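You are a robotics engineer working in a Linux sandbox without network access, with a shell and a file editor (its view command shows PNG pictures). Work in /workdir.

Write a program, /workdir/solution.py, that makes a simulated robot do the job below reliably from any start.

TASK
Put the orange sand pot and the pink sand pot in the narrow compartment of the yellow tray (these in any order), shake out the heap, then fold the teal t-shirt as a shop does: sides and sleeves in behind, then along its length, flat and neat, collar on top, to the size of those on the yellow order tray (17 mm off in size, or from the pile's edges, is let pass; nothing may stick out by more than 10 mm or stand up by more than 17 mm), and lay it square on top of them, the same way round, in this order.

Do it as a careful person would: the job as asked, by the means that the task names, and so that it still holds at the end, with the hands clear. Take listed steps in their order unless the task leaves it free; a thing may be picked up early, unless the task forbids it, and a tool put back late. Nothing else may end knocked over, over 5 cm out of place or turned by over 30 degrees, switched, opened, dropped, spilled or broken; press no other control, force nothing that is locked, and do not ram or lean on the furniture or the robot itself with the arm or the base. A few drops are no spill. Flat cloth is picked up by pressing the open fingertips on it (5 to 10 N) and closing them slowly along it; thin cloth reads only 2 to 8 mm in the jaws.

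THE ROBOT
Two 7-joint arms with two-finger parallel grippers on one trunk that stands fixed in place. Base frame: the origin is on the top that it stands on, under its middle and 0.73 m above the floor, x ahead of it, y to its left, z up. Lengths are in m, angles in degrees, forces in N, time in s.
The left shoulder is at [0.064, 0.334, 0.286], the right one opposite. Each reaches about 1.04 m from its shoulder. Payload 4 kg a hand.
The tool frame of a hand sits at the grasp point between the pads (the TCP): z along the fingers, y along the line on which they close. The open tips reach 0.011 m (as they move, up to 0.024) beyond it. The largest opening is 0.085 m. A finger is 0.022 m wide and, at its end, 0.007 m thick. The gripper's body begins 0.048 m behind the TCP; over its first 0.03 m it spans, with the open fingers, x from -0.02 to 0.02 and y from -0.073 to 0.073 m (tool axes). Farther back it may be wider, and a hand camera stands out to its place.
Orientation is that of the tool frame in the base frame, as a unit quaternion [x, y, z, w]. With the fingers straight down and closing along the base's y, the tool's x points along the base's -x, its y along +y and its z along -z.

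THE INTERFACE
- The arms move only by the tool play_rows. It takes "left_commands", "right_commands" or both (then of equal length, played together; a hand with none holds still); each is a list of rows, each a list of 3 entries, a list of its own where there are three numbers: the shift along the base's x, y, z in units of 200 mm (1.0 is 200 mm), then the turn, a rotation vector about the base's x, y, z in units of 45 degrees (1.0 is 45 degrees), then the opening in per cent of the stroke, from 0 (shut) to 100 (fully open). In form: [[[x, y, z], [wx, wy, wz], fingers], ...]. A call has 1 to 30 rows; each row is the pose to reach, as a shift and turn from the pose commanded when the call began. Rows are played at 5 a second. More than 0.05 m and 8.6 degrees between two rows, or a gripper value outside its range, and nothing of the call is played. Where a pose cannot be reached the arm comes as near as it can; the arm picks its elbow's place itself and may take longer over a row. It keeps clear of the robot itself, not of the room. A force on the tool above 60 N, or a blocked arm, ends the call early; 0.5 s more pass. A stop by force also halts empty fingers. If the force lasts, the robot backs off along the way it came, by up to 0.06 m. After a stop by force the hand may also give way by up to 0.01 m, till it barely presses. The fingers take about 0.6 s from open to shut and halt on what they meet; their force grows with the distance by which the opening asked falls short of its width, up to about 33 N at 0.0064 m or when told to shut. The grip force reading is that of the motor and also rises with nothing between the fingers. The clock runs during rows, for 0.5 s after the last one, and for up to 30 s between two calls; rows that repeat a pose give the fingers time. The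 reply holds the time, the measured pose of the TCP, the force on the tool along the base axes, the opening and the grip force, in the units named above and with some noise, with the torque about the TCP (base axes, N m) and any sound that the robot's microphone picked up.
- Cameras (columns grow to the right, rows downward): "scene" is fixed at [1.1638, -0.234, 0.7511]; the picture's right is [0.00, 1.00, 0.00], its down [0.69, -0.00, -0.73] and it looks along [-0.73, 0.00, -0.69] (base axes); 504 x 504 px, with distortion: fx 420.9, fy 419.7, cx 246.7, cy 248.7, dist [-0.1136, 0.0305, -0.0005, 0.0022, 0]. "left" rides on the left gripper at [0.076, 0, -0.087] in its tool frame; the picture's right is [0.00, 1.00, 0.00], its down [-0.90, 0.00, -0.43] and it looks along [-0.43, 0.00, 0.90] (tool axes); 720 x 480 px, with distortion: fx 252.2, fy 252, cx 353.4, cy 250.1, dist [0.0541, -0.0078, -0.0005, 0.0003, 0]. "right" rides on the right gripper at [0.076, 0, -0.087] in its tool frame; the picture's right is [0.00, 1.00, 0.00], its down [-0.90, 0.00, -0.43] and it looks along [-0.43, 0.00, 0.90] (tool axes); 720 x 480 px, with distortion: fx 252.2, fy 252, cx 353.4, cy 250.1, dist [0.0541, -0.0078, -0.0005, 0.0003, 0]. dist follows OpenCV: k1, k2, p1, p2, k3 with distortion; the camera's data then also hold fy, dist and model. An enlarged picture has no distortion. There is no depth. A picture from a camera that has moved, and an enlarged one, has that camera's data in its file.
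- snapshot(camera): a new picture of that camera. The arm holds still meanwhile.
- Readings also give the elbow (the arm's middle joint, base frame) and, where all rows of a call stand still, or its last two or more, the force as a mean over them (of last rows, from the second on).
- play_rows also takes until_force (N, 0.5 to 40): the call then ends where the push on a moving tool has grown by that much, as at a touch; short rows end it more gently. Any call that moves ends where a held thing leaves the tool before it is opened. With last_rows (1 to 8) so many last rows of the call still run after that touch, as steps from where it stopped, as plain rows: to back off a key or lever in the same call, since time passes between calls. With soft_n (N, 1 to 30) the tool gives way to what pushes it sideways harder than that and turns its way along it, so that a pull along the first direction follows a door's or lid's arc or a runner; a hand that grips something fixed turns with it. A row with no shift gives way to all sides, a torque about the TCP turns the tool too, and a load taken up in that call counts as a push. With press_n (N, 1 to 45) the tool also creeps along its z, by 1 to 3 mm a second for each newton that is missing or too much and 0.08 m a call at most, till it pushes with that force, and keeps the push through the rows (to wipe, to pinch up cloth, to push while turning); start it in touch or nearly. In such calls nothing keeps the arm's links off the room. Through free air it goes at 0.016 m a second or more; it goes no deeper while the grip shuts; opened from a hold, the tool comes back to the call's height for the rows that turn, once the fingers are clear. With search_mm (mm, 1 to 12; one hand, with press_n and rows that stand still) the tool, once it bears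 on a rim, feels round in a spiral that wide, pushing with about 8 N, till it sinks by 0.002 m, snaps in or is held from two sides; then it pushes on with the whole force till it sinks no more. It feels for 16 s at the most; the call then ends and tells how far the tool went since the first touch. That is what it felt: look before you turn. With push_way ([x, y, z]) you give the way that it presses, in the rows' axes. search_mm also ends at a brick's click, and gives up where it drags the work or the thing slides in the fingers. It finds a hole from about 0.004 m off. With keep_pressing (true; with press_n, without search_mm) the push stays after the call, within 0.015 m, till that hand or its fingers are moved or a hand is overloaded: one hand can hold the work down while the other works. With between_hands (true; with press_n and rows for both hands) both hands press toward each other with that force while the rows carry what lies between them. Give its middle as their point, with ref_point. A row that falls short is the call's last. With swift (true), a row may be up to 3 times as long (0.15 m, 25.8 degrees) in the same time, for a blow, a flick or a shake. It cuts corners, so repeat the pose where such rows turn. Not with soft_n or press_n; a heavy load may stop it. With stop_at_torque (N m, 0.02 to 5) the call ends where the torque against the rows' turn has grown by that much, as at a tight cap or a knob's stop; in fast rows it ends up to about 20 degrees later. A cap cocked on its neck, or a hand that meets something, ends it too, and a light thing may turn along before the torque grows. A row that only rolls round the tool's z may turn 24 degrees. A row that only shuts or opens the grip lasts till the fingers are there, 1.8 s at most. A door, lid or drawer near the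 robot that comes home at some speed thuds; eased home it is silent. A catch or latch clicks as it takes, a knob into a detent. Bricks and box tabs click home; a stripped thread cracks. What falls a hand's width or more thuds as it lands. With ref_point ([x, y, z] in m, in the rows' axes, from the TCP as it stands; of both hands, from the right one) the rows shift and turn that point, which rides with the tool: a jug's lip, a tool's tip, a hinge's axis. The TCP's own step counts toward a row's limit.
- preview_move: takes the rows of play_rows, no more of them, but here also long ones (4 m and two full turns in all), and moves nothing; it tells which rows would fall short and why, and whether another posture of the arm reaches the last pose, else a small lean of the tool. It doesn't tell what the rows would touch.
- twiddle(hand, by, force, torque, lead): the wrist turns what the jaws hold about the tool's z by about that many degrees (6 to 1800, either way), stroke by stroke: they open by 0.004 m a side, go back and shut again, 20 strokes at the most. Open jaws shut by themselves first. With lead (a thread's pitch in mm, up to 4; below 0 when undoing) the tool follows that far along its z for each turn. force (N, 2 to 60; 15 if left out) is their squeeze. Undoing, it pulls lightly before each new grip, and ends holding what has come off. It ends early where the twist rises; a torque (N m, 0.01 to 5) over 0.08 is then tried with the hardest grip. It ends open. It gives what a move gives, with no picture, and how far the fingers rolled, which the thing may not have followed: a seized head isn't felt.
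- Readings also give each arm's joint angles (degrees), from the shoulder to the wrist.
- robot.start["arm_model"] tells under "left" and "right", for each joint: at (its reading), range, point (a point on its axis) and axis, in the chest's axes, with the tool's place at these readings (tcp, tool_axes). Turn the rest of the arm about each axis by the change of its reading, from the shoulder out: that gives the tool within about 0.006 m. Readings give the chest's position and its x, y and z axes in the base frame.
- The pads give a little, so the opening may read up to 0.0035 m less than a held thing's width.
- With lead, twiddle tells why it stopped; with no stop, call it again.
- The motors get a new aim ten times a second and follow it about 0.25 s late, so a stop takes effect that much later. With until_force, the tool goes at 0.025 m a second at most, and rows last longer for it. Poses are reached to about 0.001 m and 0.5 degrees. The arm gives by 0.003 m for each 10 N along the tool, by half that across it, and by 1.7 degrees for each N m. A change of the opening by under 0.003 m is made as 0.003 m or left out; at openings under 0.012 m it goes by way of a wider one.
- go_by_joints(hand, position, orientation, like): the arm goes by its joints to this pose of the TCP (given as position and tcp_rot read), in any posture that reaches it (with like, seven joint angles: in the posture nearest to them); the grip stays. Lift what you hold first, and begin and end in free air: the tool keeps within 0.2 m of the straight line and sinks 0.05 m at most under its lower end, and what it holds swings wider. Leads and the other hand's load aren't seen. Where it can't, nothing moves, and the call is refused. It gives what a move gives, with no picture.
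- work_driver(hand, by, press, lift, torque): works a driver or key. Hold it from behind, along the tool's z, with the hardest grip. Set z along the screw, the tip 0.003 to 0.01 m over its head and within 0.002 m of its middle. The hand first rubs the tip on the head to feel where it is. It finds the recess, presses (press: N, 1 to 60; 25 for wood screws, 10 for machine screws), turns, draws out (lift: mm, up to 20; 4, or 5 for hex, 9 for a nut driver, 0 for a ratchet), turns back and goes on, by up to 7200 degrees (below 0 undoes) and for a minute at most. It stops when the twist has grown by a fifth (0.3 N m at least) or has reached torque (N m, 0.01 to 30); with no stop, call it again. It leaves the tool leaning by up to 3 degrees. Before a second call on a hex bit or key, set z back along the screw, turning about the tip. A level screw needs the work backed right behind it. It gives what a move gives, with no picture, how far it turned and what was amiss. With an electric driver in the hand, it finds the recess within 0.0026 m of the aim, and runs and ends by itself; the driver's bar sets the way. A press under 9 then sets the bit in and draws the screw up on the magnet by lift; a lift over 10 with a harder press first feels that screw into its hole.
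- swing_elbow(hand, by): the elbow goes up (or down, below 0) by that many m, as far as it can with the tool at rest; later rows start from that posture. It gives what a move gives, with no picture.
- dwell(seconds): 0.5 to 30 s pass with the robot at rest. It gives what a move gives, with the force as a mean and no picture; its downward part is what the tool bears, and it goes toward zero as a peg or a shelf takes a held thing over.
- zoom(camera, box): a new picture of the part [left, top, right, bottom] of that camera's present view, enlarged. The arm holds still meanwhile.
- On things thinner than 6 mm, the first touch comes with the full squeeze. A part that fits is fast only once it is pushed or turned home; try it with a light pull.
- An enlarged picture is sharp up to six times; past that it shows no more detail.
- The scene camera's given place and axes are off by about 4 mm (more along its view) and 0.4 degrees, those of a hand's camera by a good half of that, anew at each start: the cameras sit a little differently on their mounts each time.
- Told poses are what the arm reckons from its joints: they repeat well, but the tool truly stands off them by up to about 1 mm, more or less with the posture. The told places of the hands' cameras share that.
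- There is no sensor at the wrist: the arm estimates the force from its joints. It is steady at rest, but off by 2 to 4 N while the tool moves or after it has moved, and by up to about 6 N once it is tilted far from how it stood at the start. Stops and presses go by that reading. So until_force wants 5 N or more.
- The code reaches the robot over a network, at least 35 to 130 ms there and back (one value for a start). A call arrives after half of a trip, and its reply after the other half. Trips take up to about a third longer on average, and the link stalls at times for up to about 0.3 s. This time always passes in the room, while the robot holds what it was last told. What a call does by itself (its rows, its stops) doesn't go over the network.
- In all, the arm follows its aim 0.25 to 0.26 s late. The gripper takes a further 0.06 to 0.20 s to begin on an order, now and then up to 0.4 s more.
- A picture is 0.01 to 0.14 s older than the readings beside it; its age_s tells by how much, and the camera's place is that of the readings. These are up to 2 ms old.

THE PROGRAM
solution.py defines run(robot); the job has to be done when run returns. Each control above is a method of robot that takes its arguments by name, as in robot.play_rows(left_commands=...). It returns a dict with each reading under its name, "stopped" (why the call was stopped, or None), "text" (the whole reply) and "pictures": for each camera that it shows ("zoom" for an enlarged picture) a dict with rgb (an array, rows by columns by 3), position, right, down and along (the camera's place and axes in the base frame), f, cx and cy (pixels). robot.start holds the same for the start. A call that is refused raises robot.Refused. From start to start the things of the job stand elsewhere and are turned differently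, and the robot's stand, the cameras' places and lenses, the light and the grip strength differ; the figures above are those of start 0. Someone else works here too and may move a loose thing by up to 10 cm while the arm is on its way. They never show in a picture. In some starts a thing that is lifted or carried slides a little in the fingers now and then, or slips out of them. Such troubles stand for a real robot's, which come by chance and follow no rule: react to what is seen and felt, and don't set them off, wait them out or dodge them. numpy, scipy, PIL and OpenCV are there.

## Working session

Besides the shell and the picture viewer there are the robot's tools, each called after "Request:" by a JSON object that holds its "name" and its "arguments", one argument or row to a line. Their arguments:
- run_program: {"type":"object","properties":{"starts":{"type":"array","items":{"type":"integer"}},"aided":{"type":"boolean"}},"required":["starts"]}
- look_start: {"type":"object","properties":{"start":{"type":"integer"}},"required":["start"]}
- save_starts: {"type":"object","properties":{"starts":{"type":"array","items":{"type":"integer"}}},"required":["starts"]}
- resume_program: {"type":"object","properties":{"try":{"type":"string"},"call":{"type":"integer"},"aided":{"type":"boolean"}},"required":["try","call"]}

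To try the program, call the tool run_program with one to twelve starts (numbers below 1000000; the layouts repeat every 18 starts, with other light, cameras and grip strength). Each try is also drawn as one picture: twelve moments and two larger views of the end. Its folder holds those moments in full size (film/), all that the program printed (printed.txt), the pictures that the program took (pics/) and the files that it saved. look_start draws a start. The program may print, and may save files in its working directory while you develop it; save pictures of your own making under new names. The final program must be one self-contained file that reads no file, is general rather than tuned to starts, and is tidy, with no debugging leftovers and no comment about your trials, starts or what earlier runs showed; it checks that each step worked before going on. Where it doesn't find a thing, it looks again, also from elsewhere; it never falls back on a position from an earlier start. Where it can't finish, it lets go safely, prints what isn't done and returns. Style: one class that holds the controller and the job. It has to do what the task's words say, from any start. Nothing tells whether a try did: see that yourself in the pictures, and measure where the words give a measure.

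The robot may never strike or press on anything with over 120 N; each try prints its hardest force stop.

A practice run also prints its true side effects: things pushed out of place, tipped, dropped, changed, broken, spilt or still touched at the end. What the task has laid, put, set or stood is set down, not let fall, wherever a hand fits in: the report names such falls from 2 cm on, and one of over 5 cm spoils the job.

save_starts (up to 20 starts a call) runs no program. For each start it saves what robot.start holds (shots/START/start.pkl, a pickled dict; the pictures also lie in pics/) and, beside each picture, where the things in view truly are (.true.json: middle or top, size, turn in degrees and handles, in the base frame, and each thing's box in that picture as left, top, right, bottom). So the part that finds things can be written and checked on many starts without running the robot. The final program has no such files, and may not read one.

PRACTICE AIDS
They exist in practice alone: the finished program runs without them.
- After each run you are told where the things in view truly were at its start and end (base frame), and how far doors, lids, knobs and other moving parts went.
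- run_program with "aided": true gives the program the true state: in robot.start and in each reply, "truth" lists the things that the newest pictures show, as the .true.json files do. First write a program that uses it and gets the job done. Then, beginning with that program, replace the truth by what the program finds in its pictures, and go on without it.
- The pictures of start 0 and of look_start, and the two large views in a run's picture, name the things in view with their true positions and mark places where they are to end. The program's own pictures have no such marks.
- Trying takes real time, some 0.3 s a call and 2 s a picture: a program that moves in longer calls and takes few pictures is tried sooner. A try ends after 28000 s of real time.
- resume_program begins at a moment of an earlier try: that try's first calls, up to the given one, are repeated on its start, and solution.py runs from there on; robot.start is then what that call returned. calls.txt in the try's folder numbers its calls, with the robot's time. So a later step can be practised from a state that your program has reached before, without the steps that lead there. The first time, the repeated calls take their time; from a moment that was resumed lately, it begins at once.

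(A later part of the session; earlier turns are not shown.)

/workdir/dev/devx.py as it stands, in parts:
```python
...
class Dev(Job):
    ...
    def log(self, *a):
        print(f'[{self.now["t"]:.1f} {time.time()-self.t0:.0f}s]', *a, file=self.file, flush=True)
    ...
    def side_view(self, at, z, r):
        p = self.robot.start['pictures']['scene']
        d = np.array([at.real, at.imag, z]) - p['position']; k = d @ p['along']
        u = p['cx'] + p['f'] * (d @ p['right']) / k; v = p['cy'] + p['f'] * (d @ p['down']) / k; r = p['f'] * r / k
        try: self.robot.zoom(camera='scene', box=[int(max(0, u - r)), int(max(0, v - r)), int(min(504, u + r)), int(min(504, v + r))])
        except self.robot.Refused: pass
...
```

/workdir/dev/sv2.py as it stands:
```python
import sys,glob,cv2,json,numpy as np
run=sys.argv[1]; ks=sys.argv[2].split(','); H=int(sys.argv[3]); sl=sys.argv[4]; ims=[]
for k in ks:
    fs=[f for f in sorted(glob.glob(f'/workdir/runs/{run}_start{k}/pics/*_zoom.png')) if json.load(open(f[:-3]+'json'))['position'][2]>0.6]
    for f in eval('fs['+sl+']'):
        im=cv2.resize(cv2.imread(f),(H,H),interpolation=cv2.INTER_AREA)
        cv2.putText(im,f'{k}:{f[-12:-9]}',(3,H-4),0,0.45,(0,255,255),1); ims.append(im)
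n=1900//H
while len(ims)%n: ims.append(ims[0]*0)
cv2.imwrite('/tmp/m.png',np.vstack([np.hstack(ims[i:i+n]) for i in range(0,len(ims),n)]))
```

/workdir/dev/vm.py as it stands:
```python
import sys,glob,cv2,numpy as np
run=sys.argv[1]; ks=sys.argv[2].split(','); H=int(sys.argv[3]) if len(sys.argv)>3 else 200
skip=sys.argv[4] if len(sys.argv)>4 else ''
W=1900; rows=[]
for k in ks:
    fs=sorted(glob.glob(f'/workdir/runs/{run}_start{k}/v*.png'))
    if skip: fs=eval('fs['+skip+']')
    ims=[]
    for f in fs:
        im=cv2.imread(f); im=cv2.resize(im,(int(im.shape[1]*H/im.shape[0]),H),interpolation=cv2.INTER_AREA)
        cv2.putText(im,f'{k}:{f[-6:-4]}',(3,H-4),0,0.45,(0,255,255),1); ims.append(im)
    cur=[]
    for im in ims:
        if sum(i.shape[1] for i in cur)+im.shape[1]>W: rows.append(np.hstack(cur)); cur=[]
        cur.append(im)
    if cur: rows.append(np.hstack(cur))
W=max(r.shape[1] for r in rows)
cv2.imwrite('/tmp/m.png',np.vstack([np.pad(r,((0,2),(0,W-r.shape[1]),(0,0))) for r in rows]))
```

Request:
{"name": "run_program", "arguments": {
  "starts": [0,1,4,5,6,11,14,16,2,3,7,8],
  "aided": true
}}

```text
start 0: the program ran to its end; ended at 343 s after 157 calls; force stops 0; side effects: none; picture: runs/013_start0/film.png
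truly, at the start (base frame, m): orange sand pot middle [0.52, -0.274, 0.022], turned -11.0 degrees; narrow compartment of the yellow tray top [0.73, -0.289, 0.004], turned -13.0 degrees; pink sand pot middle [0.506, -0.153, 0.022], turned -1.0 degrees; teal t-shirt middle [0.235, -0.159, 0.032], its own corners (two of the hem, then the upper outer ends) [[0.239, -0.238, 0.001], [0.23, -0.166, 0.001], [0.333, -0.11, 0.001], [0.158, -0.214, 0.001]], the middle of its top edge [0.257, -0.075, 0.005], 20% lying open
truly, at the end (base frame, m): orange sand pot middle [0.775, -0.297, 0.026], turned -11.0 degrees; narrow compartment of the yellow tray top [0.73, -0.289, 0.004], turned -13.0 degrees; pink sand pot middle [0.686, -0.276, 0.026], turned -1.0 degrees; teal t-shirt middle [0.731, -0.14, 0.051], its own corners (two of the hem, then the upper outer ends) [[0.638, -0.102, 0.025], [0.714, -0.091, 0.051], [0.725, -0.072, 0.046], [0.675, -0.08, 0.015]], the middle of its top edge [0.783, -0.017, 0.047], 33% lying open; folded teal t-shirt middle [0.808, -0.122, 0.035], turned -8.0 degrees; folded teal t-shirt middle [0.77, -0.117, 0.014], turned -14.0 degrees; yellow order tray middle [0.761, -0.157, 0.008], turned -13.0 degrees; batik mat middle [0.692, 0.18, 0.023], its own corners [[0.651, 0.261, 0.001], [0.79, 0.179, 0.003], [0.74, 0.237, 0.024], [0.624, 0.122, 0.001]], 22% lying open
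done

start 1: the program ran to its end; ended at 375 s after 170 calls; force stops 0; side effects: none; picture: runs/013_start1/film.png
truly, at the start (base frame, m): orange sand pot middle [0.499, -0.229, 0.022], turned -12.0 degrees; narrow compartment of the yellow tray top [0.701, -0.303, 0.004], turned -7.0 degrees; pink sand pot middle [0.51, -0.14, 0.022], turned -14.0 degrees; teal t-shirt middle [0.235, -0.159, 0.032], its own corners (two of the hem, then the upper outer ends) [[0.239, -0.238, 0.001], [0.23, -0.166, 0.001], [0.333, -0.11, 0.001], [0.158, -0.214, 0.001]], the middle of its top edge [0.257, -0.075, 0.005], 20% lying open; batik mat middle [0.692, 0.18, 0.024], its own corners [[0.651, 0.261, 0.001], [0.789, 0.179, 0.003], [0.74, 0.238, 0.024], [0.624, 0.122, 0.001]], 22% lying open; folded teal t-shirt middle [0.723, -0.126, 0.035], turned -6.0 degrees; folded teal t-shirt middle [0.721, -0.128, 0.014], turned -7.0 degrees; yellow order tray middle [0.717, -0.168, 0.008], turned -7.0 degrees
truly, at the end (base frame, m): orange sand pot middle [0.654, -0.294, 0.026], turned -13.0 degrees; narrow compartment of the yellow tray top [0.701, -0.303, 0.004], turned -7.0 degrees; pink sand pot middle [0.744, -0.305, 0.026], turned -14.0 degrees; teal t-shirt middle [0.692, -0.157, 0.051], its own corners (two of the hem, then the upper outer ends) [[0.581, -0.112, 0.013], [0.781, -0.095, 0.048], [0.69, -0.09, 0.051], [0.673, -0.084, 0.048]], the middle of its top edge [0.732, -0.029, 0.047], 35% lying open; folded teal t-shirt middle [0.723, -0.126, 0.035], turned -6.0 degrees; folded teal t-shirt middle [0.721, -0.128, 0.014], turned -7.0 degrees; yellow order tray middle [0.717, -0.168, 0.008], turned -7.0 degrees; batik mat middle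 [0.692, 0.18, 0.022], its own corners [[0.651, 0.261, 0.001], [0.79, 0.179, 0.003], [0.741, 0.237, 0.023], [0.626, 0.12, 0.001]], 22% lying open
done

start 4: the program ran to its end; ended at 316 s after 143 calls; force stops 0; side effects: none; picture: runs/013_start4/film.png
truly, at the start (base frame, m): orange sand pot middle [0.517, -0.236, 0.022], turned 35.0 degrees; narrow compartment of the yellow tray top [0.741, -0.287, 0.004], turned 3.0 degrees; pink sand pot middle [0.516, -0.164, 0.022], turned -3.0 degrees; teal t-shirt middle [0.235, -0.159, 0.032], its own corners (two of the hem, then the upper outer ends) [[0.239, -0.238, 0.001], [0.23, -0.166, 0.001], [0.333, -0.11, 0.001], [0.158, -0.214, 0.001]], the middle of its top edge [0.257, -0.075, 0.005], 20% lying open; batik mat middle [0.692, 0.18, 0.024], its own corners [[0.651, 0.261, 0.001], [0.789, 0.179, 0.003], [0.74, 0.238, 0.024], [0.624, 0.122, 0.001]], 22% lying open
truly, at the end (base frame, m): orange sand pot middle [0.791, -0.278, 0.026], turned 36.0 degrees; narrow compartment of the yellow tray top [0.741, -0.287, 0.004], turned 3.0 degrees; pink sand pot middle [0.698, -0.283, 0.026], turned -3.0 degrees; teal t-shirt middle [0.695, -0.147, 0.049], its own corners (two of the hem, then the upper outer ends) [[0.557, -0.123, 0.015], [0.667, -0.116, 0.057], [0.723, -0.084, 0.048], [0.638, -0.123, 0.015]], the middle of its top edge [0.717, -0.005, 0.047], 38% lying open; folded teal t-shirt middle [0.732, -0.109, 0.035], turned 4.0 degrees; folded teal t-shirt middle [0.73, -0.111, 0.014], turned 3.0 degrees; yellow order tray middle [0.733, -0.152, 0.008], turned 3.0 degrees; batik mat middle [0.692, 0.18, 0.024], its own corners [[0.651, 0.261, 0.001], [0.789, 0.179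, 0.003], [0.74, 0.238, 0.024], [0.624, 0.122, 0.001]], 22% lying open
done

start 5: the program ran to its end; ended at 347 s after 158 calls; force stops 0; side effects: none; picture: runs/013_start5/film.png
truly, at the start (base frame, m): orange sand pot middle [0.506, -0.22, 0.022], turned -5.0 degrees; narrow compartment of the yellow tray top [0.727, -0.294, 0.004], turned -5.0 degrees; pink sand pot middle [0.517, -0.121, 0.022], turned -5.0 degrees; teal t-shirt middle [0.235, -0.159, 0.032], its own corners (two of the hem, then the upper outer ends) [[0.239, -0.238, 0.001], [0.23, -0.166, 0.001], [0.333, -0.11, 0.001], [0.158, -0.214, 0.001]], the middle of its top edge [0.257, -0.075, 0.005], 20% lying open
truly, at the end (base frame, m): orange sand pot middle [0.773, -0.301, 0.026], turned -5.0 degrees; narrow compartment of the yellow tray top [0.727, -0.294, 0.004], turned -5.0 degrees; pink sand pot middle [0.683, -0.293, 0.026], turned -10.0 degrees; teal t-shirt middle [0.759, -0.134, 0.059], its own corners (two of the hem, then the upper outer ends) [[0.711, -0.075, 0.056], [0.758, -0.125, 0.056], [0.778, -0.113, 0.053], [0.791, -0.059, 0.057]], the middle of its top edge [0.767, -0.002, 0.047], 32% lying open; folded teal t-shirt middle [0.743, -0.117, 0.035], turned -5.0 degrees; folded teal t-shirt middle [0.742, -0.119, 0.014], turned -5.0 degrees; yellow order tray middle [0.739, -0.159, 0.008], turned -5.0 degrees; batik mat middle [0.692, 0.18, 0.023], its own corners [[0.651, 0.261, 0.001], [0.789, 0.179, 0.003], [0.739, 0.237, 0.024], [0.625, 0.121, 0.001]], 22% lying open
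done

start 6: the program ran to its end; ended at 310 s after 143 calls; force stops 0; side effects: none; picture: runs/013_start6/film.png
truly, at the start (base frame, m): orange sand pot middle [0.518, -0.224, 0.022], turned -27.0 degrees; narrow compartment of the yellow tray top [0.772, -0.28, 0.004], turned 0.0 degrees; pink sand pot middle [0.519, -0.147, 0.022], turned 0.0 degrees; teal t-shirt middle [0.235, -0.159, 0.032], its own corners (two of the hem, then the upper outer ends) [[0.239, -0.238, 0.001], [0.23, -0.166, 0.001], [0.333, -0.11, 0.001], [0.158, -0.214, 0.001]], the middle of its top edge [0.257, -0.075, 0.005], 20% lying open
truly, at the end (base frame, m): orange sand pot middle [0.823, -0.275, 0.026], turned -27.0 degrees; narrow compartment of the yellow tray top [0.772, -0.28, 0.004], turned 0.0 degrees; pink sand pot middle [0.731, -0.274, 0.026], turned 0.0 degrees; teal t-shirt middle [0.743, -0.141, 0.051], its own corners (two of the hem, then the upper outer ends) [[0.677, -0.123, 0.048], [0.705, -0.103, 0.053], [0.73, -0.073, 0.052], [0.694, -0.124, 0.053]], the middle of its top edge [0.766, 0.001, 0.052], 33% lying open; folded teal t-shirt middle [0.805, -0.1, 0.035], turned 6.0 degrees; folded teal t-shirt middle [0.771, -0.103, 0.014], turned 0.0 degrees; yellow order tray middle [0.772, -0.144, 0.008], turned 0.0 degrees; batik mat middle [0.692, 0.18, 0.024], its own corners [[0.651, 0.261, 0.001], [0.789, 0.179, 0.003], [0.74, 0.238, 0.024], [0.624, 0.122, 0.001]], 22% lying open
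done

start 11: the program ran to its end; ended at 309 s after 143 calls; force stops 0; side effects: none; picture: runs/013_start11/film.png
truly, at the start (base frame, m): orange sand pot middle [0.512, -0.262, 0.022], turned 16.0 degrees; narrow compartment of the yellow tray top [0.709, -0.304, 0.004], turned -6.0 degrees; pink sand pot middle [0.516, -0.125, 0.022], turned 26.0 degrees; teal t-shirt middle [0.235, -0.159, 0.032], its own corners (two of the hem, then the upper outer ends) [[0.239, -0.238, 0.001], [0.23, -0.166, 0.001], [0.333, -0.11, 0.001], [0.158, -0.214, 0.001]], the middle of its top edge [0.257, -0.075, 0.005], 20% lying open; folded teal t-shirt middle [0.729, -0.127, 0.035], turned -6.0 degrees; batik mat middle [0.692, 0.18, 0.024], its own corners [[0.651, 0.261, 0.001], [0.789, 0.179, 0.003], [0.74, 0.238, 0.024], [0.624, 0.122, 0.001]], 22% lying open
truly, at the end (base frame, m): orange sand pot middle [0.755, -0.303, 0.026], turned 17.0 degrees; narrow compartment of the yellow tray top [0.709, -0.304, 0.004], turned -6.0 degrees; pink sand pot middle [0.665, -0.294, 0.026], turned 26.0 degrees; teal t-shirt middle [0.685, -0.177, 0.046], its own corners (two of the hem, then the upper outer ends) [[0.509, -0.225, 0.006], [0.632, -0.09, 0.034], [0.775, -0.173, 0.055], [0.711, -0.131, 0.048]], the middle of its top edge [0.742, -0.072, 0.047], 38% lying open; folded teal t-shirt middle [0.73, -0.127, 0.035], turned -6.0 degrees; folded teal t-shirt middle [0.728, -0.129, 0.014], turned -7.0 degrees; yellow order tray middle [0.724, -0.169, 0.008], turned -6.0 degrees; batik mat middle [0.692, 0.18, 0.024], its own corners [[0.651, 0.261, 0.001], [0.79, 0.179, 0.003], [0.74, 0.237, 0.024], [0.624, 0.121, 0.001]], 22% lying open
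done

start 14: the program ran to its end; ended at 376 s after 169 calls; force stops 0; side effects: none; picture: runs/013_start14/film.png
truly, at the start (base frame, m): orange sand pot middle [0.5, -0.237, 0.022], turned 21.0 degrees; narrow compartment of the yellow tray top [0.719, -0.291, 0.004], turned -5.0 degrees; pink sand pot middle [0.511, -0.142, 0.022], turned 5.0 degrees; teal t-shirt middle [0.235, -0.159, 0.032], its own corners (two of the hem, then the upper outer ends) [[0.239, -0.238, 0.001], [0.23, -0.166, 0.001], [0.333, -0.11, 0.001], [0.158, -0.214, 0.001]], the middle of its top edge [0.257, -0.075, 0.005], 20% lying open; folded teal t-shirt middle [0.736, -0.114, 0.035], turned -5.0 degrees
truly, at the end (base frame, m): orange sand pot middle [0.765, -0.292, 0.026], turned 21.0 degrees; narrow compartment of the yellow tray top [0.719, -0.291, 0.004], turned -5.0 degrees; pink sand pot middle [0.675, -0.283, 0.026], turned 5.0 degrees; teal t-shirt middle [0.69, -0.15, 0.051], its own corners (two of the hem, then the upper outer ends) [[0.63, -0.244, 0.047], [0.641, -0.154, 0.055], [0.663, -0.087, 0.049], [0.611, -0.08, 0.01]], the middle of its top edge [0.744, 0.005, 0.047], 35% lying open; folded teal t-shirt middle [0.741, -0.114, 0.035], turned -3.0 degrees; folded teal t-shirt middle [0.734, -0.116, 0.014], turned -6.0 degrees; yellow order tray middle [0.731, -0.156, 0.008], turned -5.0 degrees; batik mat middle [0.692, 0.18, 0.023], its own corners [[0.651, 0.261, 0.001], [0.79, 0.179, 0.003], [0.74, 0.237, 0.024], [0.626, 0.12, 0.001]], 22% lying open
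done

start 16: the program ran to its end; ended at 390 s after 171 calls; force stops 0; side effects: none; picture: runs/013_start16/film.png
truly, at the start (base frame, m): orange sand pot middle [0.5, -0.282, 0.022], turned 5.0 degrees; narrow compartment of the yellow tray top [0.721, -0.29, 0.004], turned -5.0 degrees; pink sand pot middle [0.505, -0.157, 0.022], turned -7.0 degrees; teal t-shirt middle [0.235, -0.159, 0.032], its own corners (two of the hem, then the upper outer ends) [[0.239, -0.238, 0.001], [0.23, -0.166, 0.001], [0.333, -0.11, 0.001], [0.158, -0.214, 0.001]], the middle of its top edge [0.257, -0.075, 0.005], 20% lying open; folded teal t-shirt middle [0.737, -0.113, 0.035], turned -4.0 degrees
truly, at the end (base frame, m): orange sand pot middle [0.77, -0.291, 0.026], turned 5.0 degrees; narrow compartment of the yellow tray top [0.721, -0.29, 0.004], turned -5.0 degrees; pink sand pot middle [0.679, -0.281, 0.026], turned -7.0 degrees; teal t-shirt middle [0.688, -0.138, 0.05], its own corners (two of the hem, then the upper outer ends) [[0.598, -0.102, 0.012], [0.647, -0.113, 0.025], [0.692, -0.064, 0.052], [0.648, -0.09, 0.032]], the middle of its top edge [0.734, -0.01, 0.047], 34% lying open; folded teal t-shirt middle [0.745, -0.114, 0.035], turned -3.0 degrees; folded teal t-shirt middle [0.735, -0.114, 0.014], turned -5.0 degrees; yellow order tray middle [0.732, -0.155, 0.008], turned -5.0 degrees; batik mat middle [0.692, 0.18, 0.023], its own corners [[0.651, 0.261, 0.001], [0.79, 0.179, 0.003], [0.74, 0.237, 0.023], [0.626, 0.12, 0.001]], 22% lying open
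done

start 2: the program ran to its end; ended at 360 s after 158 calls; force stops 0; side effects: none; picture: runs/013_start2/film.png
truly, at the start (base frame, m): orange sand pot middle [0.507, -0.277, 0.022], turned -36.0 degrees; narrow compartment of the yellow tray top [0.732, -0.273, 0.004], turned -7.0 degrees; pink sand pot middle [0.52, -0.151, 0.022], turned -4.0 degrees; teal t-shirt middle [0.253, -0.165, 0.032], its own corners (two of the hem, then the upper outer ends) [[0.249, -0.086, 0.001], [0.258, -0.158, 0.001], [0.155, -0.214, 0.001], [0.33, -0.11, 0.001]], the middle of its top edge [0.231, -0.249, 0.005], 20% lying open
truly, at the end (base frame, m): orange sand pot middle [0.778, -0.277, 0.026], turned -35.0 degrees; narrow compartment of the yellow tray top [0.732, -0.273, 0.004], turned -7.0 degrees; pink sand pot middle [0.688, -0.263, 0.026], turned -4.0 degrees; teal t-shirt middle [0.766, -0.125, 0.057], its own corners (two of the hem, then the upper outer ends) [[0.743, -0.034, 0.047], [0.749, -0.142, 0.051], [0.762, -0.095, 0.05], [0.8, -0.063, 0.06]], the middle of its top edge [0.758, 0.003, 0.047], 32% lying open; folded teal t-shirt middle [0.755, -0.096, 0.035], turned -7.0 degrees; folded teal t-shirt middle [0.753, -0.098, 0.014], turned -8.0 degrees; yellow order tray middle [0.749, -0.138, 0.008], turned -7.0 degrees; batik mat middle [0.692, 0.18, 0.023], its own corners [[0.651, 0.261, 0.001], [0.79, 0.179, 0.003], [0.739, 0.236, 0.024], [0.624, 0.122, 0.001]], 22% lying open
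done

start 3: the program ran to its end; ended at 303 s after 143 calls; force stops 0; side effects: none; picture: runs/013_start3/film.png
truly, at the start (base frame, m): orange sand pot middle [0.491, -0.239, 0.022], turned -24.0 degrees; narrow compartment of the yellow tray top [0.712, -0.307, 0.004], turned -4.0 degrees; pink sand pot middle [0.506, -0.142, 0.022], turned 4.0 degrees; teal t-shirt middle [0.253, -0.165, 0.032], its own corners (two of the hem, then the upper outer ends) [[0.249, -0.086, 0.001], [0.258, -0.158, 0.001], [0.155, -0.214, 0.001], [0.33, -0.11, 0.001]], the middle of its top edge [0.231, -0.249, 0.005], 20% lying open; folded teal t-shirt middle [0.726, -0.13, 0.035], turned -4.0 degrees; folded teal t-shirt middle [0.724, -0.131, 0.014], turned -5.0 degrees; batik mat middle [0.692, 0.18, 0.024], its own corners [[0.651, 0.261, 0.001], [0.789, 0.179, 0.003], [0.74, 0.238, 0.024], [0.624, 0.122, 0.001]], 22% lying open; yellow order tray middle [0.722, -0.172, 0.008], turned -4.0 degrees
truly, at the end (base frame, m): orange sand pot middle [0.759, -0.308, 0.026], turned -24.0 degrees; narrow compartment of the yellow tray top [0.712, -0.307, 0.004], turned -4.0 degrees; pink sand pot middle [0.671, -0.301, 0.026], turned 4.0 degrees; teal t-shirt middle [0.679, -0.172, 0.05], its own corners (two of the hem, then the upper outer ends) [[0.558, -0.158, 0.006], [0.632, -0.151, 0.022], [0.673, -0.095, 0.047], [0.633, -0.125, 0.049]], the middle of its top edge [0.716, -0.037, 0.047], 35% lying open; folded teal t-shirt middle [0.727, -0.13, 0.035], turned -4.0 degrees; folded teal t-shirt middle [0.724, -0.131, 0.014], turned -5.0 degrees; yellow order tray middle [0.722, -0.172, 0.008], turned -4.0 degrees; batik mat middle [0.692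, 0.18, 0.023], its own corners [[0.651, 0.261, 0.001], [0.79, 0.179, 0.003], [0.739, 0.234, 0.024], [0.625, 0.121, 0.001]], 22% lying open
done

start 7: the program ran to its end; ended at 336 s after 157 calls; force stops 0; side effects: none; picture: runs/013_start7/film.png
truly, at the start (base frame, m): orange sand pot middle [0.5, -0.242, 0.022], turned 15.0 degrees; narrow compartment of the yellow tray top [0.692, -0.302, 0.004], turned 2.0 degrees; pink sand pot middle [0.51, -0.123, 0.022], turned 4.0 degrees; teal t-shirt middle [0.253, -0.165, 0.032], its own corners (two of the hem, then the upper outer ends) [[0.249, -0.086, 0.001], [0.258, -0.158, 0.001], [0.155, -0.214, 0.001], [0.33, -0.11, 0.001]], the middle of its top edge [0.231, -0.249, 0.005], 20% lying open; folded teal t-shirt middle [0.685, -0.124, 0.035], turned 3.0 degrees; folded teal t-shirt middle [0.684, -0.126, 0.014], turned 2.0 degrees
truly, at the end (base frame, m): orange sand pot middle [0.736, -0.301, 0.026], turned 14.0 degrees; narrow compartment of the yellow tray top [0.692, -0.302, 0.004], turned 2.0 degrees; pink sand pot middle [0.647, -0.304, 0.026], turned 4.0 degrees; teal t-shirt middle [0.669, -0.173, 0.055], its own corners (two of the hem, then the upper outer ends) [[0.6, -0.098, 0.06], [0.587, -0.186, 0.019], [0.702, -0.15, 0.057], [0.684, -0.109, 0.05]], the middle of its top edge [0.696, -0.086, 0.047], 30% lying open; folded teal t-shirt middle [0.685, -0.124, 0.035], turned 3.0 degrees; folded teal t-shirt middle [0.684, -0.126, 0.014], turned 2.0 degrees; yellow order tray middle [0.686, -0.167, 0.008], turned 2.0 degrees; batik mat middle [0.692, 0.18, 0.023], its own corners [[0.651, 0.261, 0.001], [0.79, 0.179, 0.003], [0.739, 0.236, 0.024], [0.625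, 0.121, 0.001]], 22% lying open
done

start 8: the program ran to its end; ended at 403 s after 182 calls; force stops 0; side effects: none; picture: runs/013_start8/film.png
truly, at the start (base frame, m): orange sand pot middle [0.523, -0.281, 0.022], turned 10.0 degrees; narrow compartment of the yellow tray top [0.753, -0.312, 0.004], turned 3.0 degrees; pink sand pot middle [0.523, -0.173, 0.022], turned 0.0 degrees; teal t-shirt middle [0.253, -0.165, 0.032], its own corners (two of the hem, then the upper outer ends) [[0.249, -0.086, 0.001], [0.258, -0.158, 0.001], [0.155, -0.214, 0.001], [0.33, -0.11, 0.001]], the middle of its top edge [0.231, -0.249, 0.005], 20% lying open; folded teal t-shirt middle [0.744, -0.134, 0.035], turned 4.0 degrees; folded teal t-shirt middle [0.742, -0.136, 0.014], turned 3.0 degrees; yellow order tray middle [0.745, -0.177, 0.008], turned 3.0 degrees; batik mat middle [0.692, 0.181, 0.024], its own corners [[0.651, 0.261, 0.001], [0.789, 0.179, 0.003], [0.74, 0.238, 0.024], [0.624, 0.122, 0.001]], 22% lying open
truly, at the end (base frame, m): orange sand pot middle [0.799, -0.305, 0.026], turned 12.0 degrees; narrow compartment of the yellow tray top [0.753, -0.312, 0.004], turned 3.0 degrees; pink sand pot middle [0.706, -0.31, 0.026], turned 0.0 degrees; teal t-shirt middle [0.719, -0.166, 0.055], its own corners (two of the hem, then the upper outer ends) [[0.624, -0.115, 0.023], [0.661, -0.135, 0.047], [0.734, -0.092, 0.047], [0.688, -0.121, 0.061]], the middle of its top edge [0.723, -0.047, 0.047], 32% lying open; folded teal t-shirt middle [0.744, -0.134, 0.035], turned 4.0 degrees; folded teal t-shirt middle [0.742, -0.136, 0.014], turned 3.0 degrees; yellow order tray middle [0.745, -0.177, 0.008], turned 3.0 degrees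; batik mat middle [0.692, 0.18, 0.023], its own corners [[0.651, 0.261, 0.001], [0.789, 0.179, 0.003], [0.74, 0.237, 0.024], [0.625, 0.121, 0.001]], 22% lying open
done
```

```bash
cd /workdir/dev; cat > sm.py <<'E'
import sys,re,ast,glob,numpy as np
run=sys.argv[1]; keys=sys.argv[3].split(',') if len(sys.argv)>3 else []
for k in sys.argv[2].split(','):
    L=open(f'/workdir/runs/{run}_start{k}/log.txt').read().split('\n')
    V=eval(L[0][L[0].index('{'):])
    print('==',k,{a:V[a] for a in keys},''.join(l.split()[-1][0] for l in L if '] pass' in l),[l[:140] for l in L if 'SHORT' in l or 'slipped' in l][:2])
    t=None
    for l in L:
        if '] truth' in l:
            t=eval(l[l.index('{'):l.rindex('}')+1]); t['z']=l.split()[-1]
        if '] strip' in l:
            m=re.search(r'strip \((.*?)\) (\S+) len (\S+) widths (.*)',l); top=complex(m[1]); d=np.exp(1j*np.radians(float(m[2]))); w=eval(m[4])
            c=[((complex(*p[:2])-top)/d,p[2]) for p in t['own_corners']]
            print(f'   L {m[3]} W {min(w)}-{max(w)} top {t["top_z"]} mean {t["z"]} hem/sleeve',' '.join(f'({1e3*a.real:.0f},{1e3*a.imag:.0f},{1e3*z:.0f})' for a,z in c))
E
python3 sm.py 013 0,1,4,5,6,11,14,16,2,3,7,8 taut,dip,in1,step1,in2,high,side; python3 vm.py 013 0,1,4,5,6,11,14,16,2,3,7,8 150 -6:
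```

```text
== 0 {'taut': False, 'dip': 0.01, 'in1': 0.04, 'step1': 0.04, 'in2': 0.02, 'high': 0.125, 'side': 1} hs []
   L 0.438 W 0.172-0.18 top 0.029 mean 0.008 hem/sleeve (436,-42,2) (433,37,2) (95,-8,11) (101,63,1)
   L 0.358 W 0.172-0.18 top 0.04 mean 0.011 hem/sleeve (294,-55,2) (299,31,1) (94,-10,11) (96,60,1)
   L 0.24 W 0.183-0.195 top 0.043 mean 0.017 hem/sleeve (96,-51,15) (103,55,12) (85,-7,16) (72,48,1)
== 1 {'taut': False, 'dip': 0.01, 'in1': 0.03, 'step1': 0.04, 'in2': 0.02, 'high': 0.14, 'side': 1} hs []
   L 0.439 W 0.176-0.192 top 0.028 mean 0.008 hem/sleeve (431,-54,2) (426,45,2) (85,-2,15) (95,56,1)
   L 0.358 W 0.176-0.19 top 0.034 mean 0.01 hem/sleeve (275,-59,3) (309,42,1) (87,-3,15) (95,55,1)
   L 0.243 W 0.192-0.2 top 0.035 mean 0.014 hem/sleeve (64,-56,6) (81,74,3) (87,-11,20) (72,36,2)
== 4 {'taut': True, 'dip': 0.01, 'in1': 0.045, 'step1': 0.04, 'in2': 0.02, 'high': 0.155, 'side': 1} hs []
   L 0.446 W 0.186-0.204 top 0.026 mean 0.008 hem/sleeve (436,-41,2) (424,59,2) (116,-6,7) (114,33,1)
   L 0.356 W 0.185-0.231 top 0.044 mean 0.01 hem/sleeve (300,-120,3) (278,74,10) (115,-8,7) (111,32,1)
   L 0.247 W 0.218-0.248 top 0.038 mean 0.012 hem/sleeve (71,-111,6) (98,86,16) (110,11,13) (84,-12,3)
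== 5 {'taut': True, 'dip': 0.01, 'in1': 0.04, 'step1': 0.02, 'in2': 0.035, 'high': 0.125, 'side': -1} hs []
   L 0.44 W 0.182-0.194 top 0.028 mean 0.008 hem/sleeve (433,-54,2) (422,63,2) (119,-20,10) (104,41,1)
   L 0.365 W 0.184-0.196 top 0.032 mean 0.01 hem/sleeve (295,-59,10) (279,56,15) (116,-21,10) (100,41,1)
   L 0.25 W 0.2-0.206 top 0.041 mean 0.014 hem/sleeve (88,-59,11) (105,64,25) (110,-15,16) (75,33,3)
== 6 {'taut': True, 'dip': -0.012, 'in1': 0.04, 'step1': 0.04, 'in2': 0.035, 'high': 0.14, 'side': 1} hs []
   L 0.45 W 0.182-0.192 top 0.027 mean 0.009 hem/sleeve (417,-14,2) (430,46,2) (115,-43,19) (114,26,1)
   L 0.399 W 0.18-0.192 top 0.036 mean 0.01 hem/sleeve (328,-33,2) (316,47,9) (116,-44,19) (114,26,1)
   L 0.241 W 0.202-0.214 top 0.043 mean 0.016 hem/sleeve (93,-31,23) (79,53,19) (98,-25,34) (93,0,12)
== 11 {'taut': True, 'dip': -0.012, 'in1': 0.03, 'step1': 0.04, 'in2': 0.035, 'high': 0.155, 'side': 0} hs []
   L 0.441 W 0.186-0.206 top 0.023 mean 0.007 hem/sleeve (433,-52,2) (428,52,2) (105,-20,13) (112,28,1)
   L 0.36 W 0.2-0.206 top 0.035 mean 0.009 hem/sleeve (294,-71,4) (287,43,4) (107,-20,12) (110,29,1)
   L 0.242 W 0.208-0.224 top 0.039 mean 0.014 hem/sleeve (77,-70,13) (85,58,11) (100,-1,22) (81,12,4)
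== 14 {'taut': False, 'dip': 0.01, 'in1': 0.045, 'step1': 0.04, 'in2': 0.02, 'high': 0.125, 'side': 1} hs []
   L 0.438 W 0.17-0.192 top 0.03 mean 0.008 hem/sleeve (432,-57,2) (436,46,2) (127,-54,7) (105,38,5)
   L 0.399 W 0.078-0.186 top 0.038 mean 0.01 hem/sleeve (293,-84,2) (394,43,1) (125,-53,7) (104,40,4)
   L 0.313 W 0.166-0.201 top 0.038 mean 0.012 hem/sleeve (270,-69,25) (247,40,1) (134,-53,7) (105,37,5)
   L 0.265 W 0.178-0.202 top 0.042 mean 0.014 hem/sleeve (248,-67,16) (136,36,7) (131,-42,8) (103,39,5)
== 16 {'taut': False, 'dip': 0.01, 'in1': 0.04, 'step1': 0.02, 'in2': 0.02, 'high': 0.14, 'side': 1} hsh []
   L 0.439 W 0.17-0.192 top 0.035 mean 0.009 hem/sleeve (428,-33,2) (413,57,2) (107,-12,14) (95,62,5)
   L 0.366 W 0.168-0.196 top 0.04 mean 0.011 hem/sleeve (287,-28,7) (312,70,6) (112,-14,14) (93,58,5)
   L 0.242 W 0.199-0.207 top 0.04 mean 0.014 hem/sleeve (79,-41,17) (94,68,16) (93,-20,24) (81,26,6)
== 2 {'taut': True, 'dip': 0.01, 'in1': 0.04, 'step1': 0.04, 'in2': 0.02, 'high': 0.155, 'side': -1} hs []
   L 0.438 W 0.182-0.202 top 0.026 mean 0.007 hem/sleeve (435,-43,2) (423,75,2) (102,-21,11) (106,54,1)
   L 0.369 W 0.184-0.192 top 0.045 mean 0.01 hem/sleeve (320,-44,3) (292,58,6) (105,-21,10) (107,54,1)
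   L 0.232 W 0.204-0.23 top 0.04 mean 0.014 hem/sleeve (47,-38,5) (70,94,5) (76,8,13) (78,26,5)
== 3 {'taut': True, 'dip': 0.01, 'in1': 0.03, 'step1': 0.04, 'in2': 0.035, 'high': 0.125, 'side': 1} h []
   L 0.44 W 0.178-0.2 top 0.028 mean 0.008 hem/sleeve (437,-53,2) (416,73,2) (102,-17,12) (117,44,8)
   L 0.371 W 0.178-0.202 top 0.04 mean 0.01 hem/sleeve (288,-66,2) (329,86,12) (102,-18,12) (117,43,8)
   L 0.241 W 0.196-0.217 top 0.043 mean 0.015 hem/sleeve (65,-54,5) (119,84,21) (86,-19,13) (105,31,21)
== 7 {'taut': True, 'dip': -0.012, 'in1': 0.045, 'step1': 0.04, 'in2': 0.035, 'high': 0.14, 'side': 0} hs []
   L 0.444 W 0.188-0.206 top 0.025 mean 0.007 hem/sleeve (433,-63,2) (425,61,2) (114,-28,15) (104,31,2)
   L 0.356 W 0.188-0.21 top 0.034 mean 0.009 hem/sleeve (279,-78,9) (277,58,7) (115,-27,15) (103,32,2)
   L 0.242 W 0.212-0.226 top 0.038 mean 0.013 hem/sleeve (65,-82,7) (79,67,10) (87,-11,20) (81,2,5)
== 8 {'taut': True, 'dip': -0.012, 'in1': 0.04, 'step1': 0.02, 'in2': 0.035, 'high': 0.155, 'side': 1} hshs []
   L 0.441 W 0.18-0.196 top 0.026 mean 0.008 hem/sleeve (436,-50,2) (427,57,2) (105,-23,6) (107,42,1)
   L 0.365 W 0.182-0.201 top 0.038 mean 0.01 hem/sleeve (286,-50,2) (315,49,1) (104,-24,6) (107,40,1)
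   L 0.234 W 0.203-0.219 top 0.048 mean 0.016 hem/sleeve (52,-52,7) (92,89,3) (81,2,6) (97,16,5)
```

View /tmp/m.png

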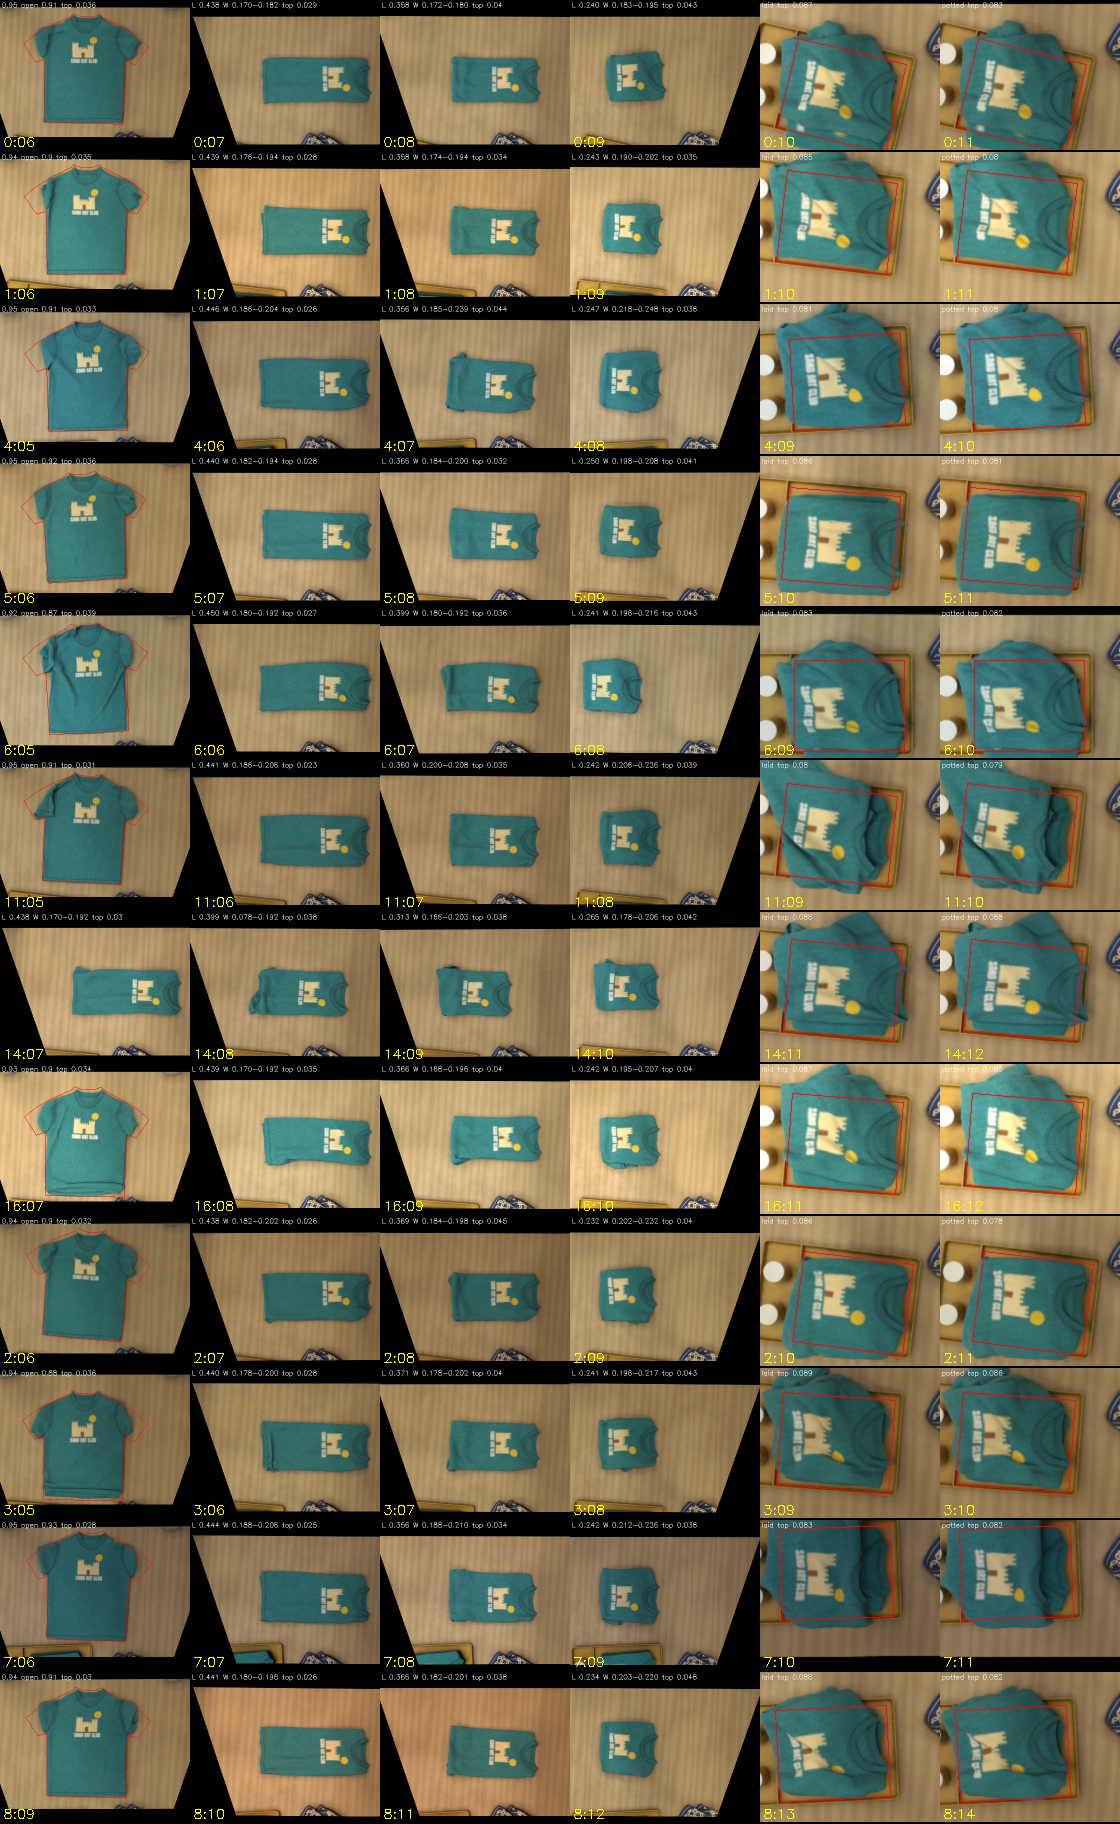

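```bash
cd /workdir/dev; python3 sv2.py 013 5,2,1 315 -7:-1; for s in 5 2; do grep -E "laid|patted|pack held|on pile" ../runs/013_start$s/log.txt | cut -c1-520; grep -o "at=[^,]*, size=[^,]*, top.*" ../runs/013_start$s/log.txt; done
```

```text
[309.6 1607s]   pack held l (0.304,-0.051,0.0036) yaw 268 lean (0,0) gap 0.008 F [1.2, -0.8, 7.2] q [54, 42, -5, 105, 7, 34, -151] el [0.23, 0.11, 0.6]
[309.6 1607s]   pack held r (0.297,-0.213,0.0057) yaw 88 lean (0,0) gap 0.0048 F [-0.6, 2.5, 6.7] q [25, 30, -2, 141, 4, 9, -122] el [0.25, -0.25, 0.65]
[318.9 1708s]   on pile l (0.704,-0.048,0.0622) yaw 265 lean (7,-3) gap 0.0077 F [-1.3, 0.0, 0.6] q [30, 69, -4, 30, 5, 74, -117] el [0.4, 0.14, 0.44]
[318.9 1708s]   on pile r (0.690,-0.211,0.0622) yaw 85 lean (0,-0) gap 0.0044 F [-0.5, 2.7, 0.8] q [12, 56, 2, 57, -2, 67, -104] el [0.4, -0.27, 0.52]
[331.3 1745s] laid {'name': 'teal t-shirt', 'centre': [0.759, -0.133, 0.061], 'corners': [[0.862, -0.023, 0.048], [0.671, -0.005, 0.057], [0.667, -0.218, 0.074], [0.845, -0.236, 0.07]], 'top_z': 0.086, 'own_corners': [[0.71, -0.076, 0.057], [0.756, -0.125, 0.056], [0.779, -0.113, 0.054], [0.789, -0.058, 0.057]], 'lies_open': 0.31, 'neck': [0.766, -0.003, 0.047]}
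[347.1 1808s] patted {'name': 'teal t-shirt', 'centre': [0.759, -0.134, 0.059], 'corners': [[0.862, -0.023, 0.046], [0.671, -0.005, 0.057], [0.665, -0.218, 0.069], [0.847, -0.236, 0.064]], 'top_z': 0.081, 'own_corners': [[0.711, -0.075, 0.056], [0.758, -0.125, 0.056], [0.778, -0.113, 0.053], [0.791, -0.059, 0.057]], 'lies_open': 0.32, 'neck': [0.767, -0.002, 0.047]}
at=np.complex128(0.7433724134982865-0.11853103433377916j), size=(0.22273143162919162+0.18419832894318944j), top=0.046, collar=np.complex128(0.08304548683838942+0.9965457576600504j))
[323.0 1806s]   pack held l (0.303,-0.071,0.0066) yaw 269 lean (0,-1) gap 0.007 F [1.8, -0.3, 7.1] q [54, 43, -6, 102, 8, 35, -154] el [0.23, 0.1, 0.6]
[323.0 1806s]   pack held r (0.313,-0.215,0.0073) yaw 89 lean (1,0) gap 0.0083 F [0.9, 1.6, 6.9] q [24, 30, 0, 138, 2, 10, -117] el [0.26, -0.25, 0.65]
[331.6 1905s]   on pile l (0.704,-0.031,0.0622) yaw 263 lean (5,-3) gap 0.0064 F [0.2, -0.7, -0.9] q [28, 69, -8, 29, 8, 76, -115] el [0.41, 0.15, 0.44]
[331.6 1905s]   on pile r (0.699,-0.177,0.0632) yaw 83 lean (0,-0) gap 0.0045 F [0.1, 0.6, 0.8] q [14, 59, 3, 51, -2, 70, -110] el [0.41, -0.25, 0.5]
[344.0 1937s] laid {'name': 'teal t-shirt', 'centre': [0.766, -0.124, 0.058], 'corners': [[0.85, -0.012, 0.06], [0.68, 0.002, 0.056], [0.658, -0.192, 0.058], [0.855, -0.233, 0.032]], 'top_z': 0.086, 'own_corners': [[0.743, -0.034, 0.048], [0.749, -0.141, 0.051], [0.761, -0.095, 0.05], [0.799, -0.063, 0.06]], 'lies_open': 0.32, 'neck': [0.758, 0.003, 0.047]}
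[359.8 1989s] patted {'name': 'teal t-shirt', 'centre': [0.766, -0.125, 0.057], 'corners': [[0.85, -0.012, 0.06], [0.674, 0.003, 0.054], [0.657, -0.193, 0.053], [0.85, -0.238, 0.038]], 'top_z': 0.078, 'own_corners': [[0.743, -0.034, 0.047], [0.749, -0.142, 0.051], [0.762, -0.095, 0.05], [0.8, -0.063, 0.06]], 'lies_open': 0.32, 'neck': [0.758, 0.003, 0.047]}
at=np.complex128(0.7539466393329158-0.09529169495680485j), size=(0.2206829461025403+0.18251355734467434j), top=0.046, collar=np.complex128(0.12189119479727083+0.9925434683807617j))
```

View /tmp/m.png

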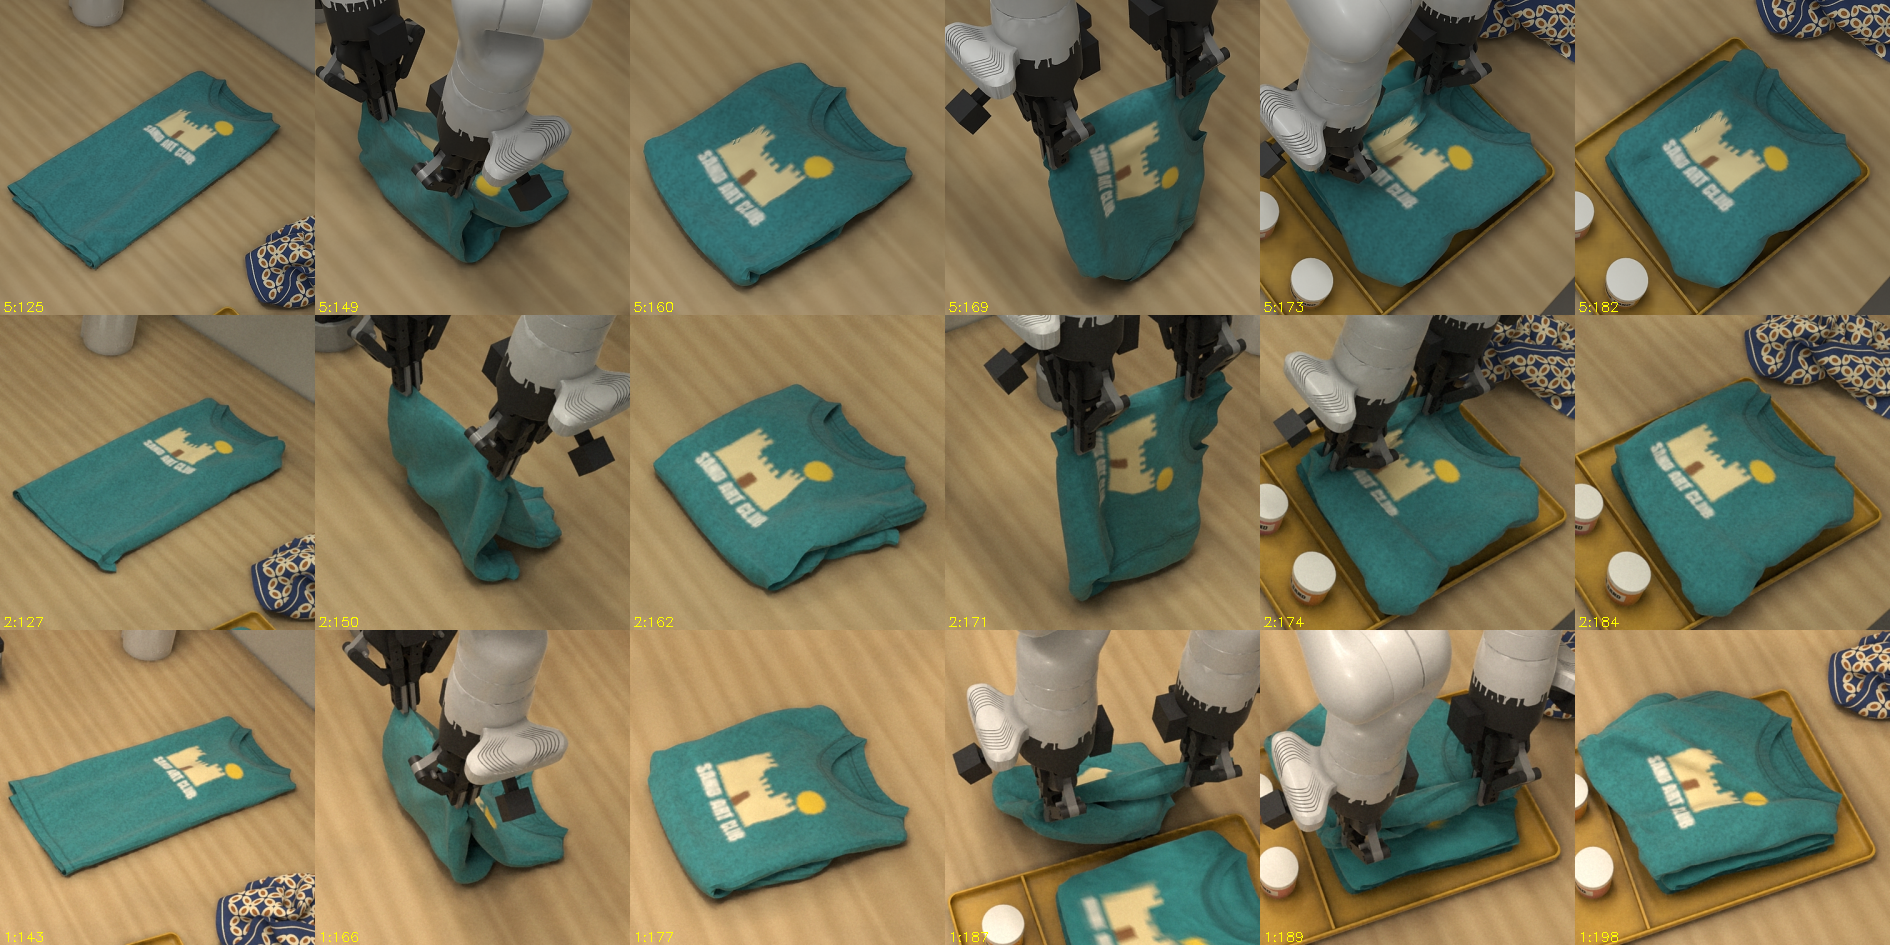

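```bash
cd /workdir/dev; cat > hv.py <<'E'
# hand-camera pictures of the fold stages as fine top views: python3 hv.py 013 0,1 slice x0 x1 y0 y1 res z cols
import sys,glob,cv2,json,numpy as np
run,ks,sl=sys.argv[1],sys.argv[2].split(','),sys.argv[3]; x0,x1,y0,y1,res,z=map(float,sys.argv[4:10]); n=int(sys.argv[10]); ims=[]
for k in ks:
    fs=[f for f in sorted(glob.glob(f'/workdir/runs/{run}_start{k}/pics/*_zoom.png')) if json.load(open(f[:-3]+'json'))['position'][2]<0.6]
    for f in [fs[i] for i in eval(sl)]:
        c=json.load(open(f[:-3]+'json')); x,y=np.meshgrid(np.arange(x0,x1,res),np.arange(y0,y1,res),indexing='ij')
        r=np.stack([x,y,0*x+z],-1)-c['position']; d=r@c['along']
        im=cv2.remap(cv2.imread(f),(c['cx']+c['f']*(r@c['right'])/d).astype('f'),(c['cy']+c['f']*(r@c['down'])/d).astype('f'),cv2.INTER_CUBIC)
        im=cv2.convertScaleAbs(im,alpha=190/np.percentile(im[...,2],80))
        cv2.putText(im,f'{k}:{f[-12:-9]}',(3,14),0,0.45,(0,0,255),1); ims.append(im)
while len(ims)%n: ims.append(ims[0]*0)
cv2.imwrite('/tmp/m.png',np.vstack([np.hstack(ims[i:i+n]) for i in range(0,len(ims),n)]))
E
python3 hv.py 013 0,1,5,6,11,2,3,7,8,16 "[-8,-7]" 0.27 0.51 -0.11 0.39 0.0011 0.012 4
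```

```text
(no output)
```

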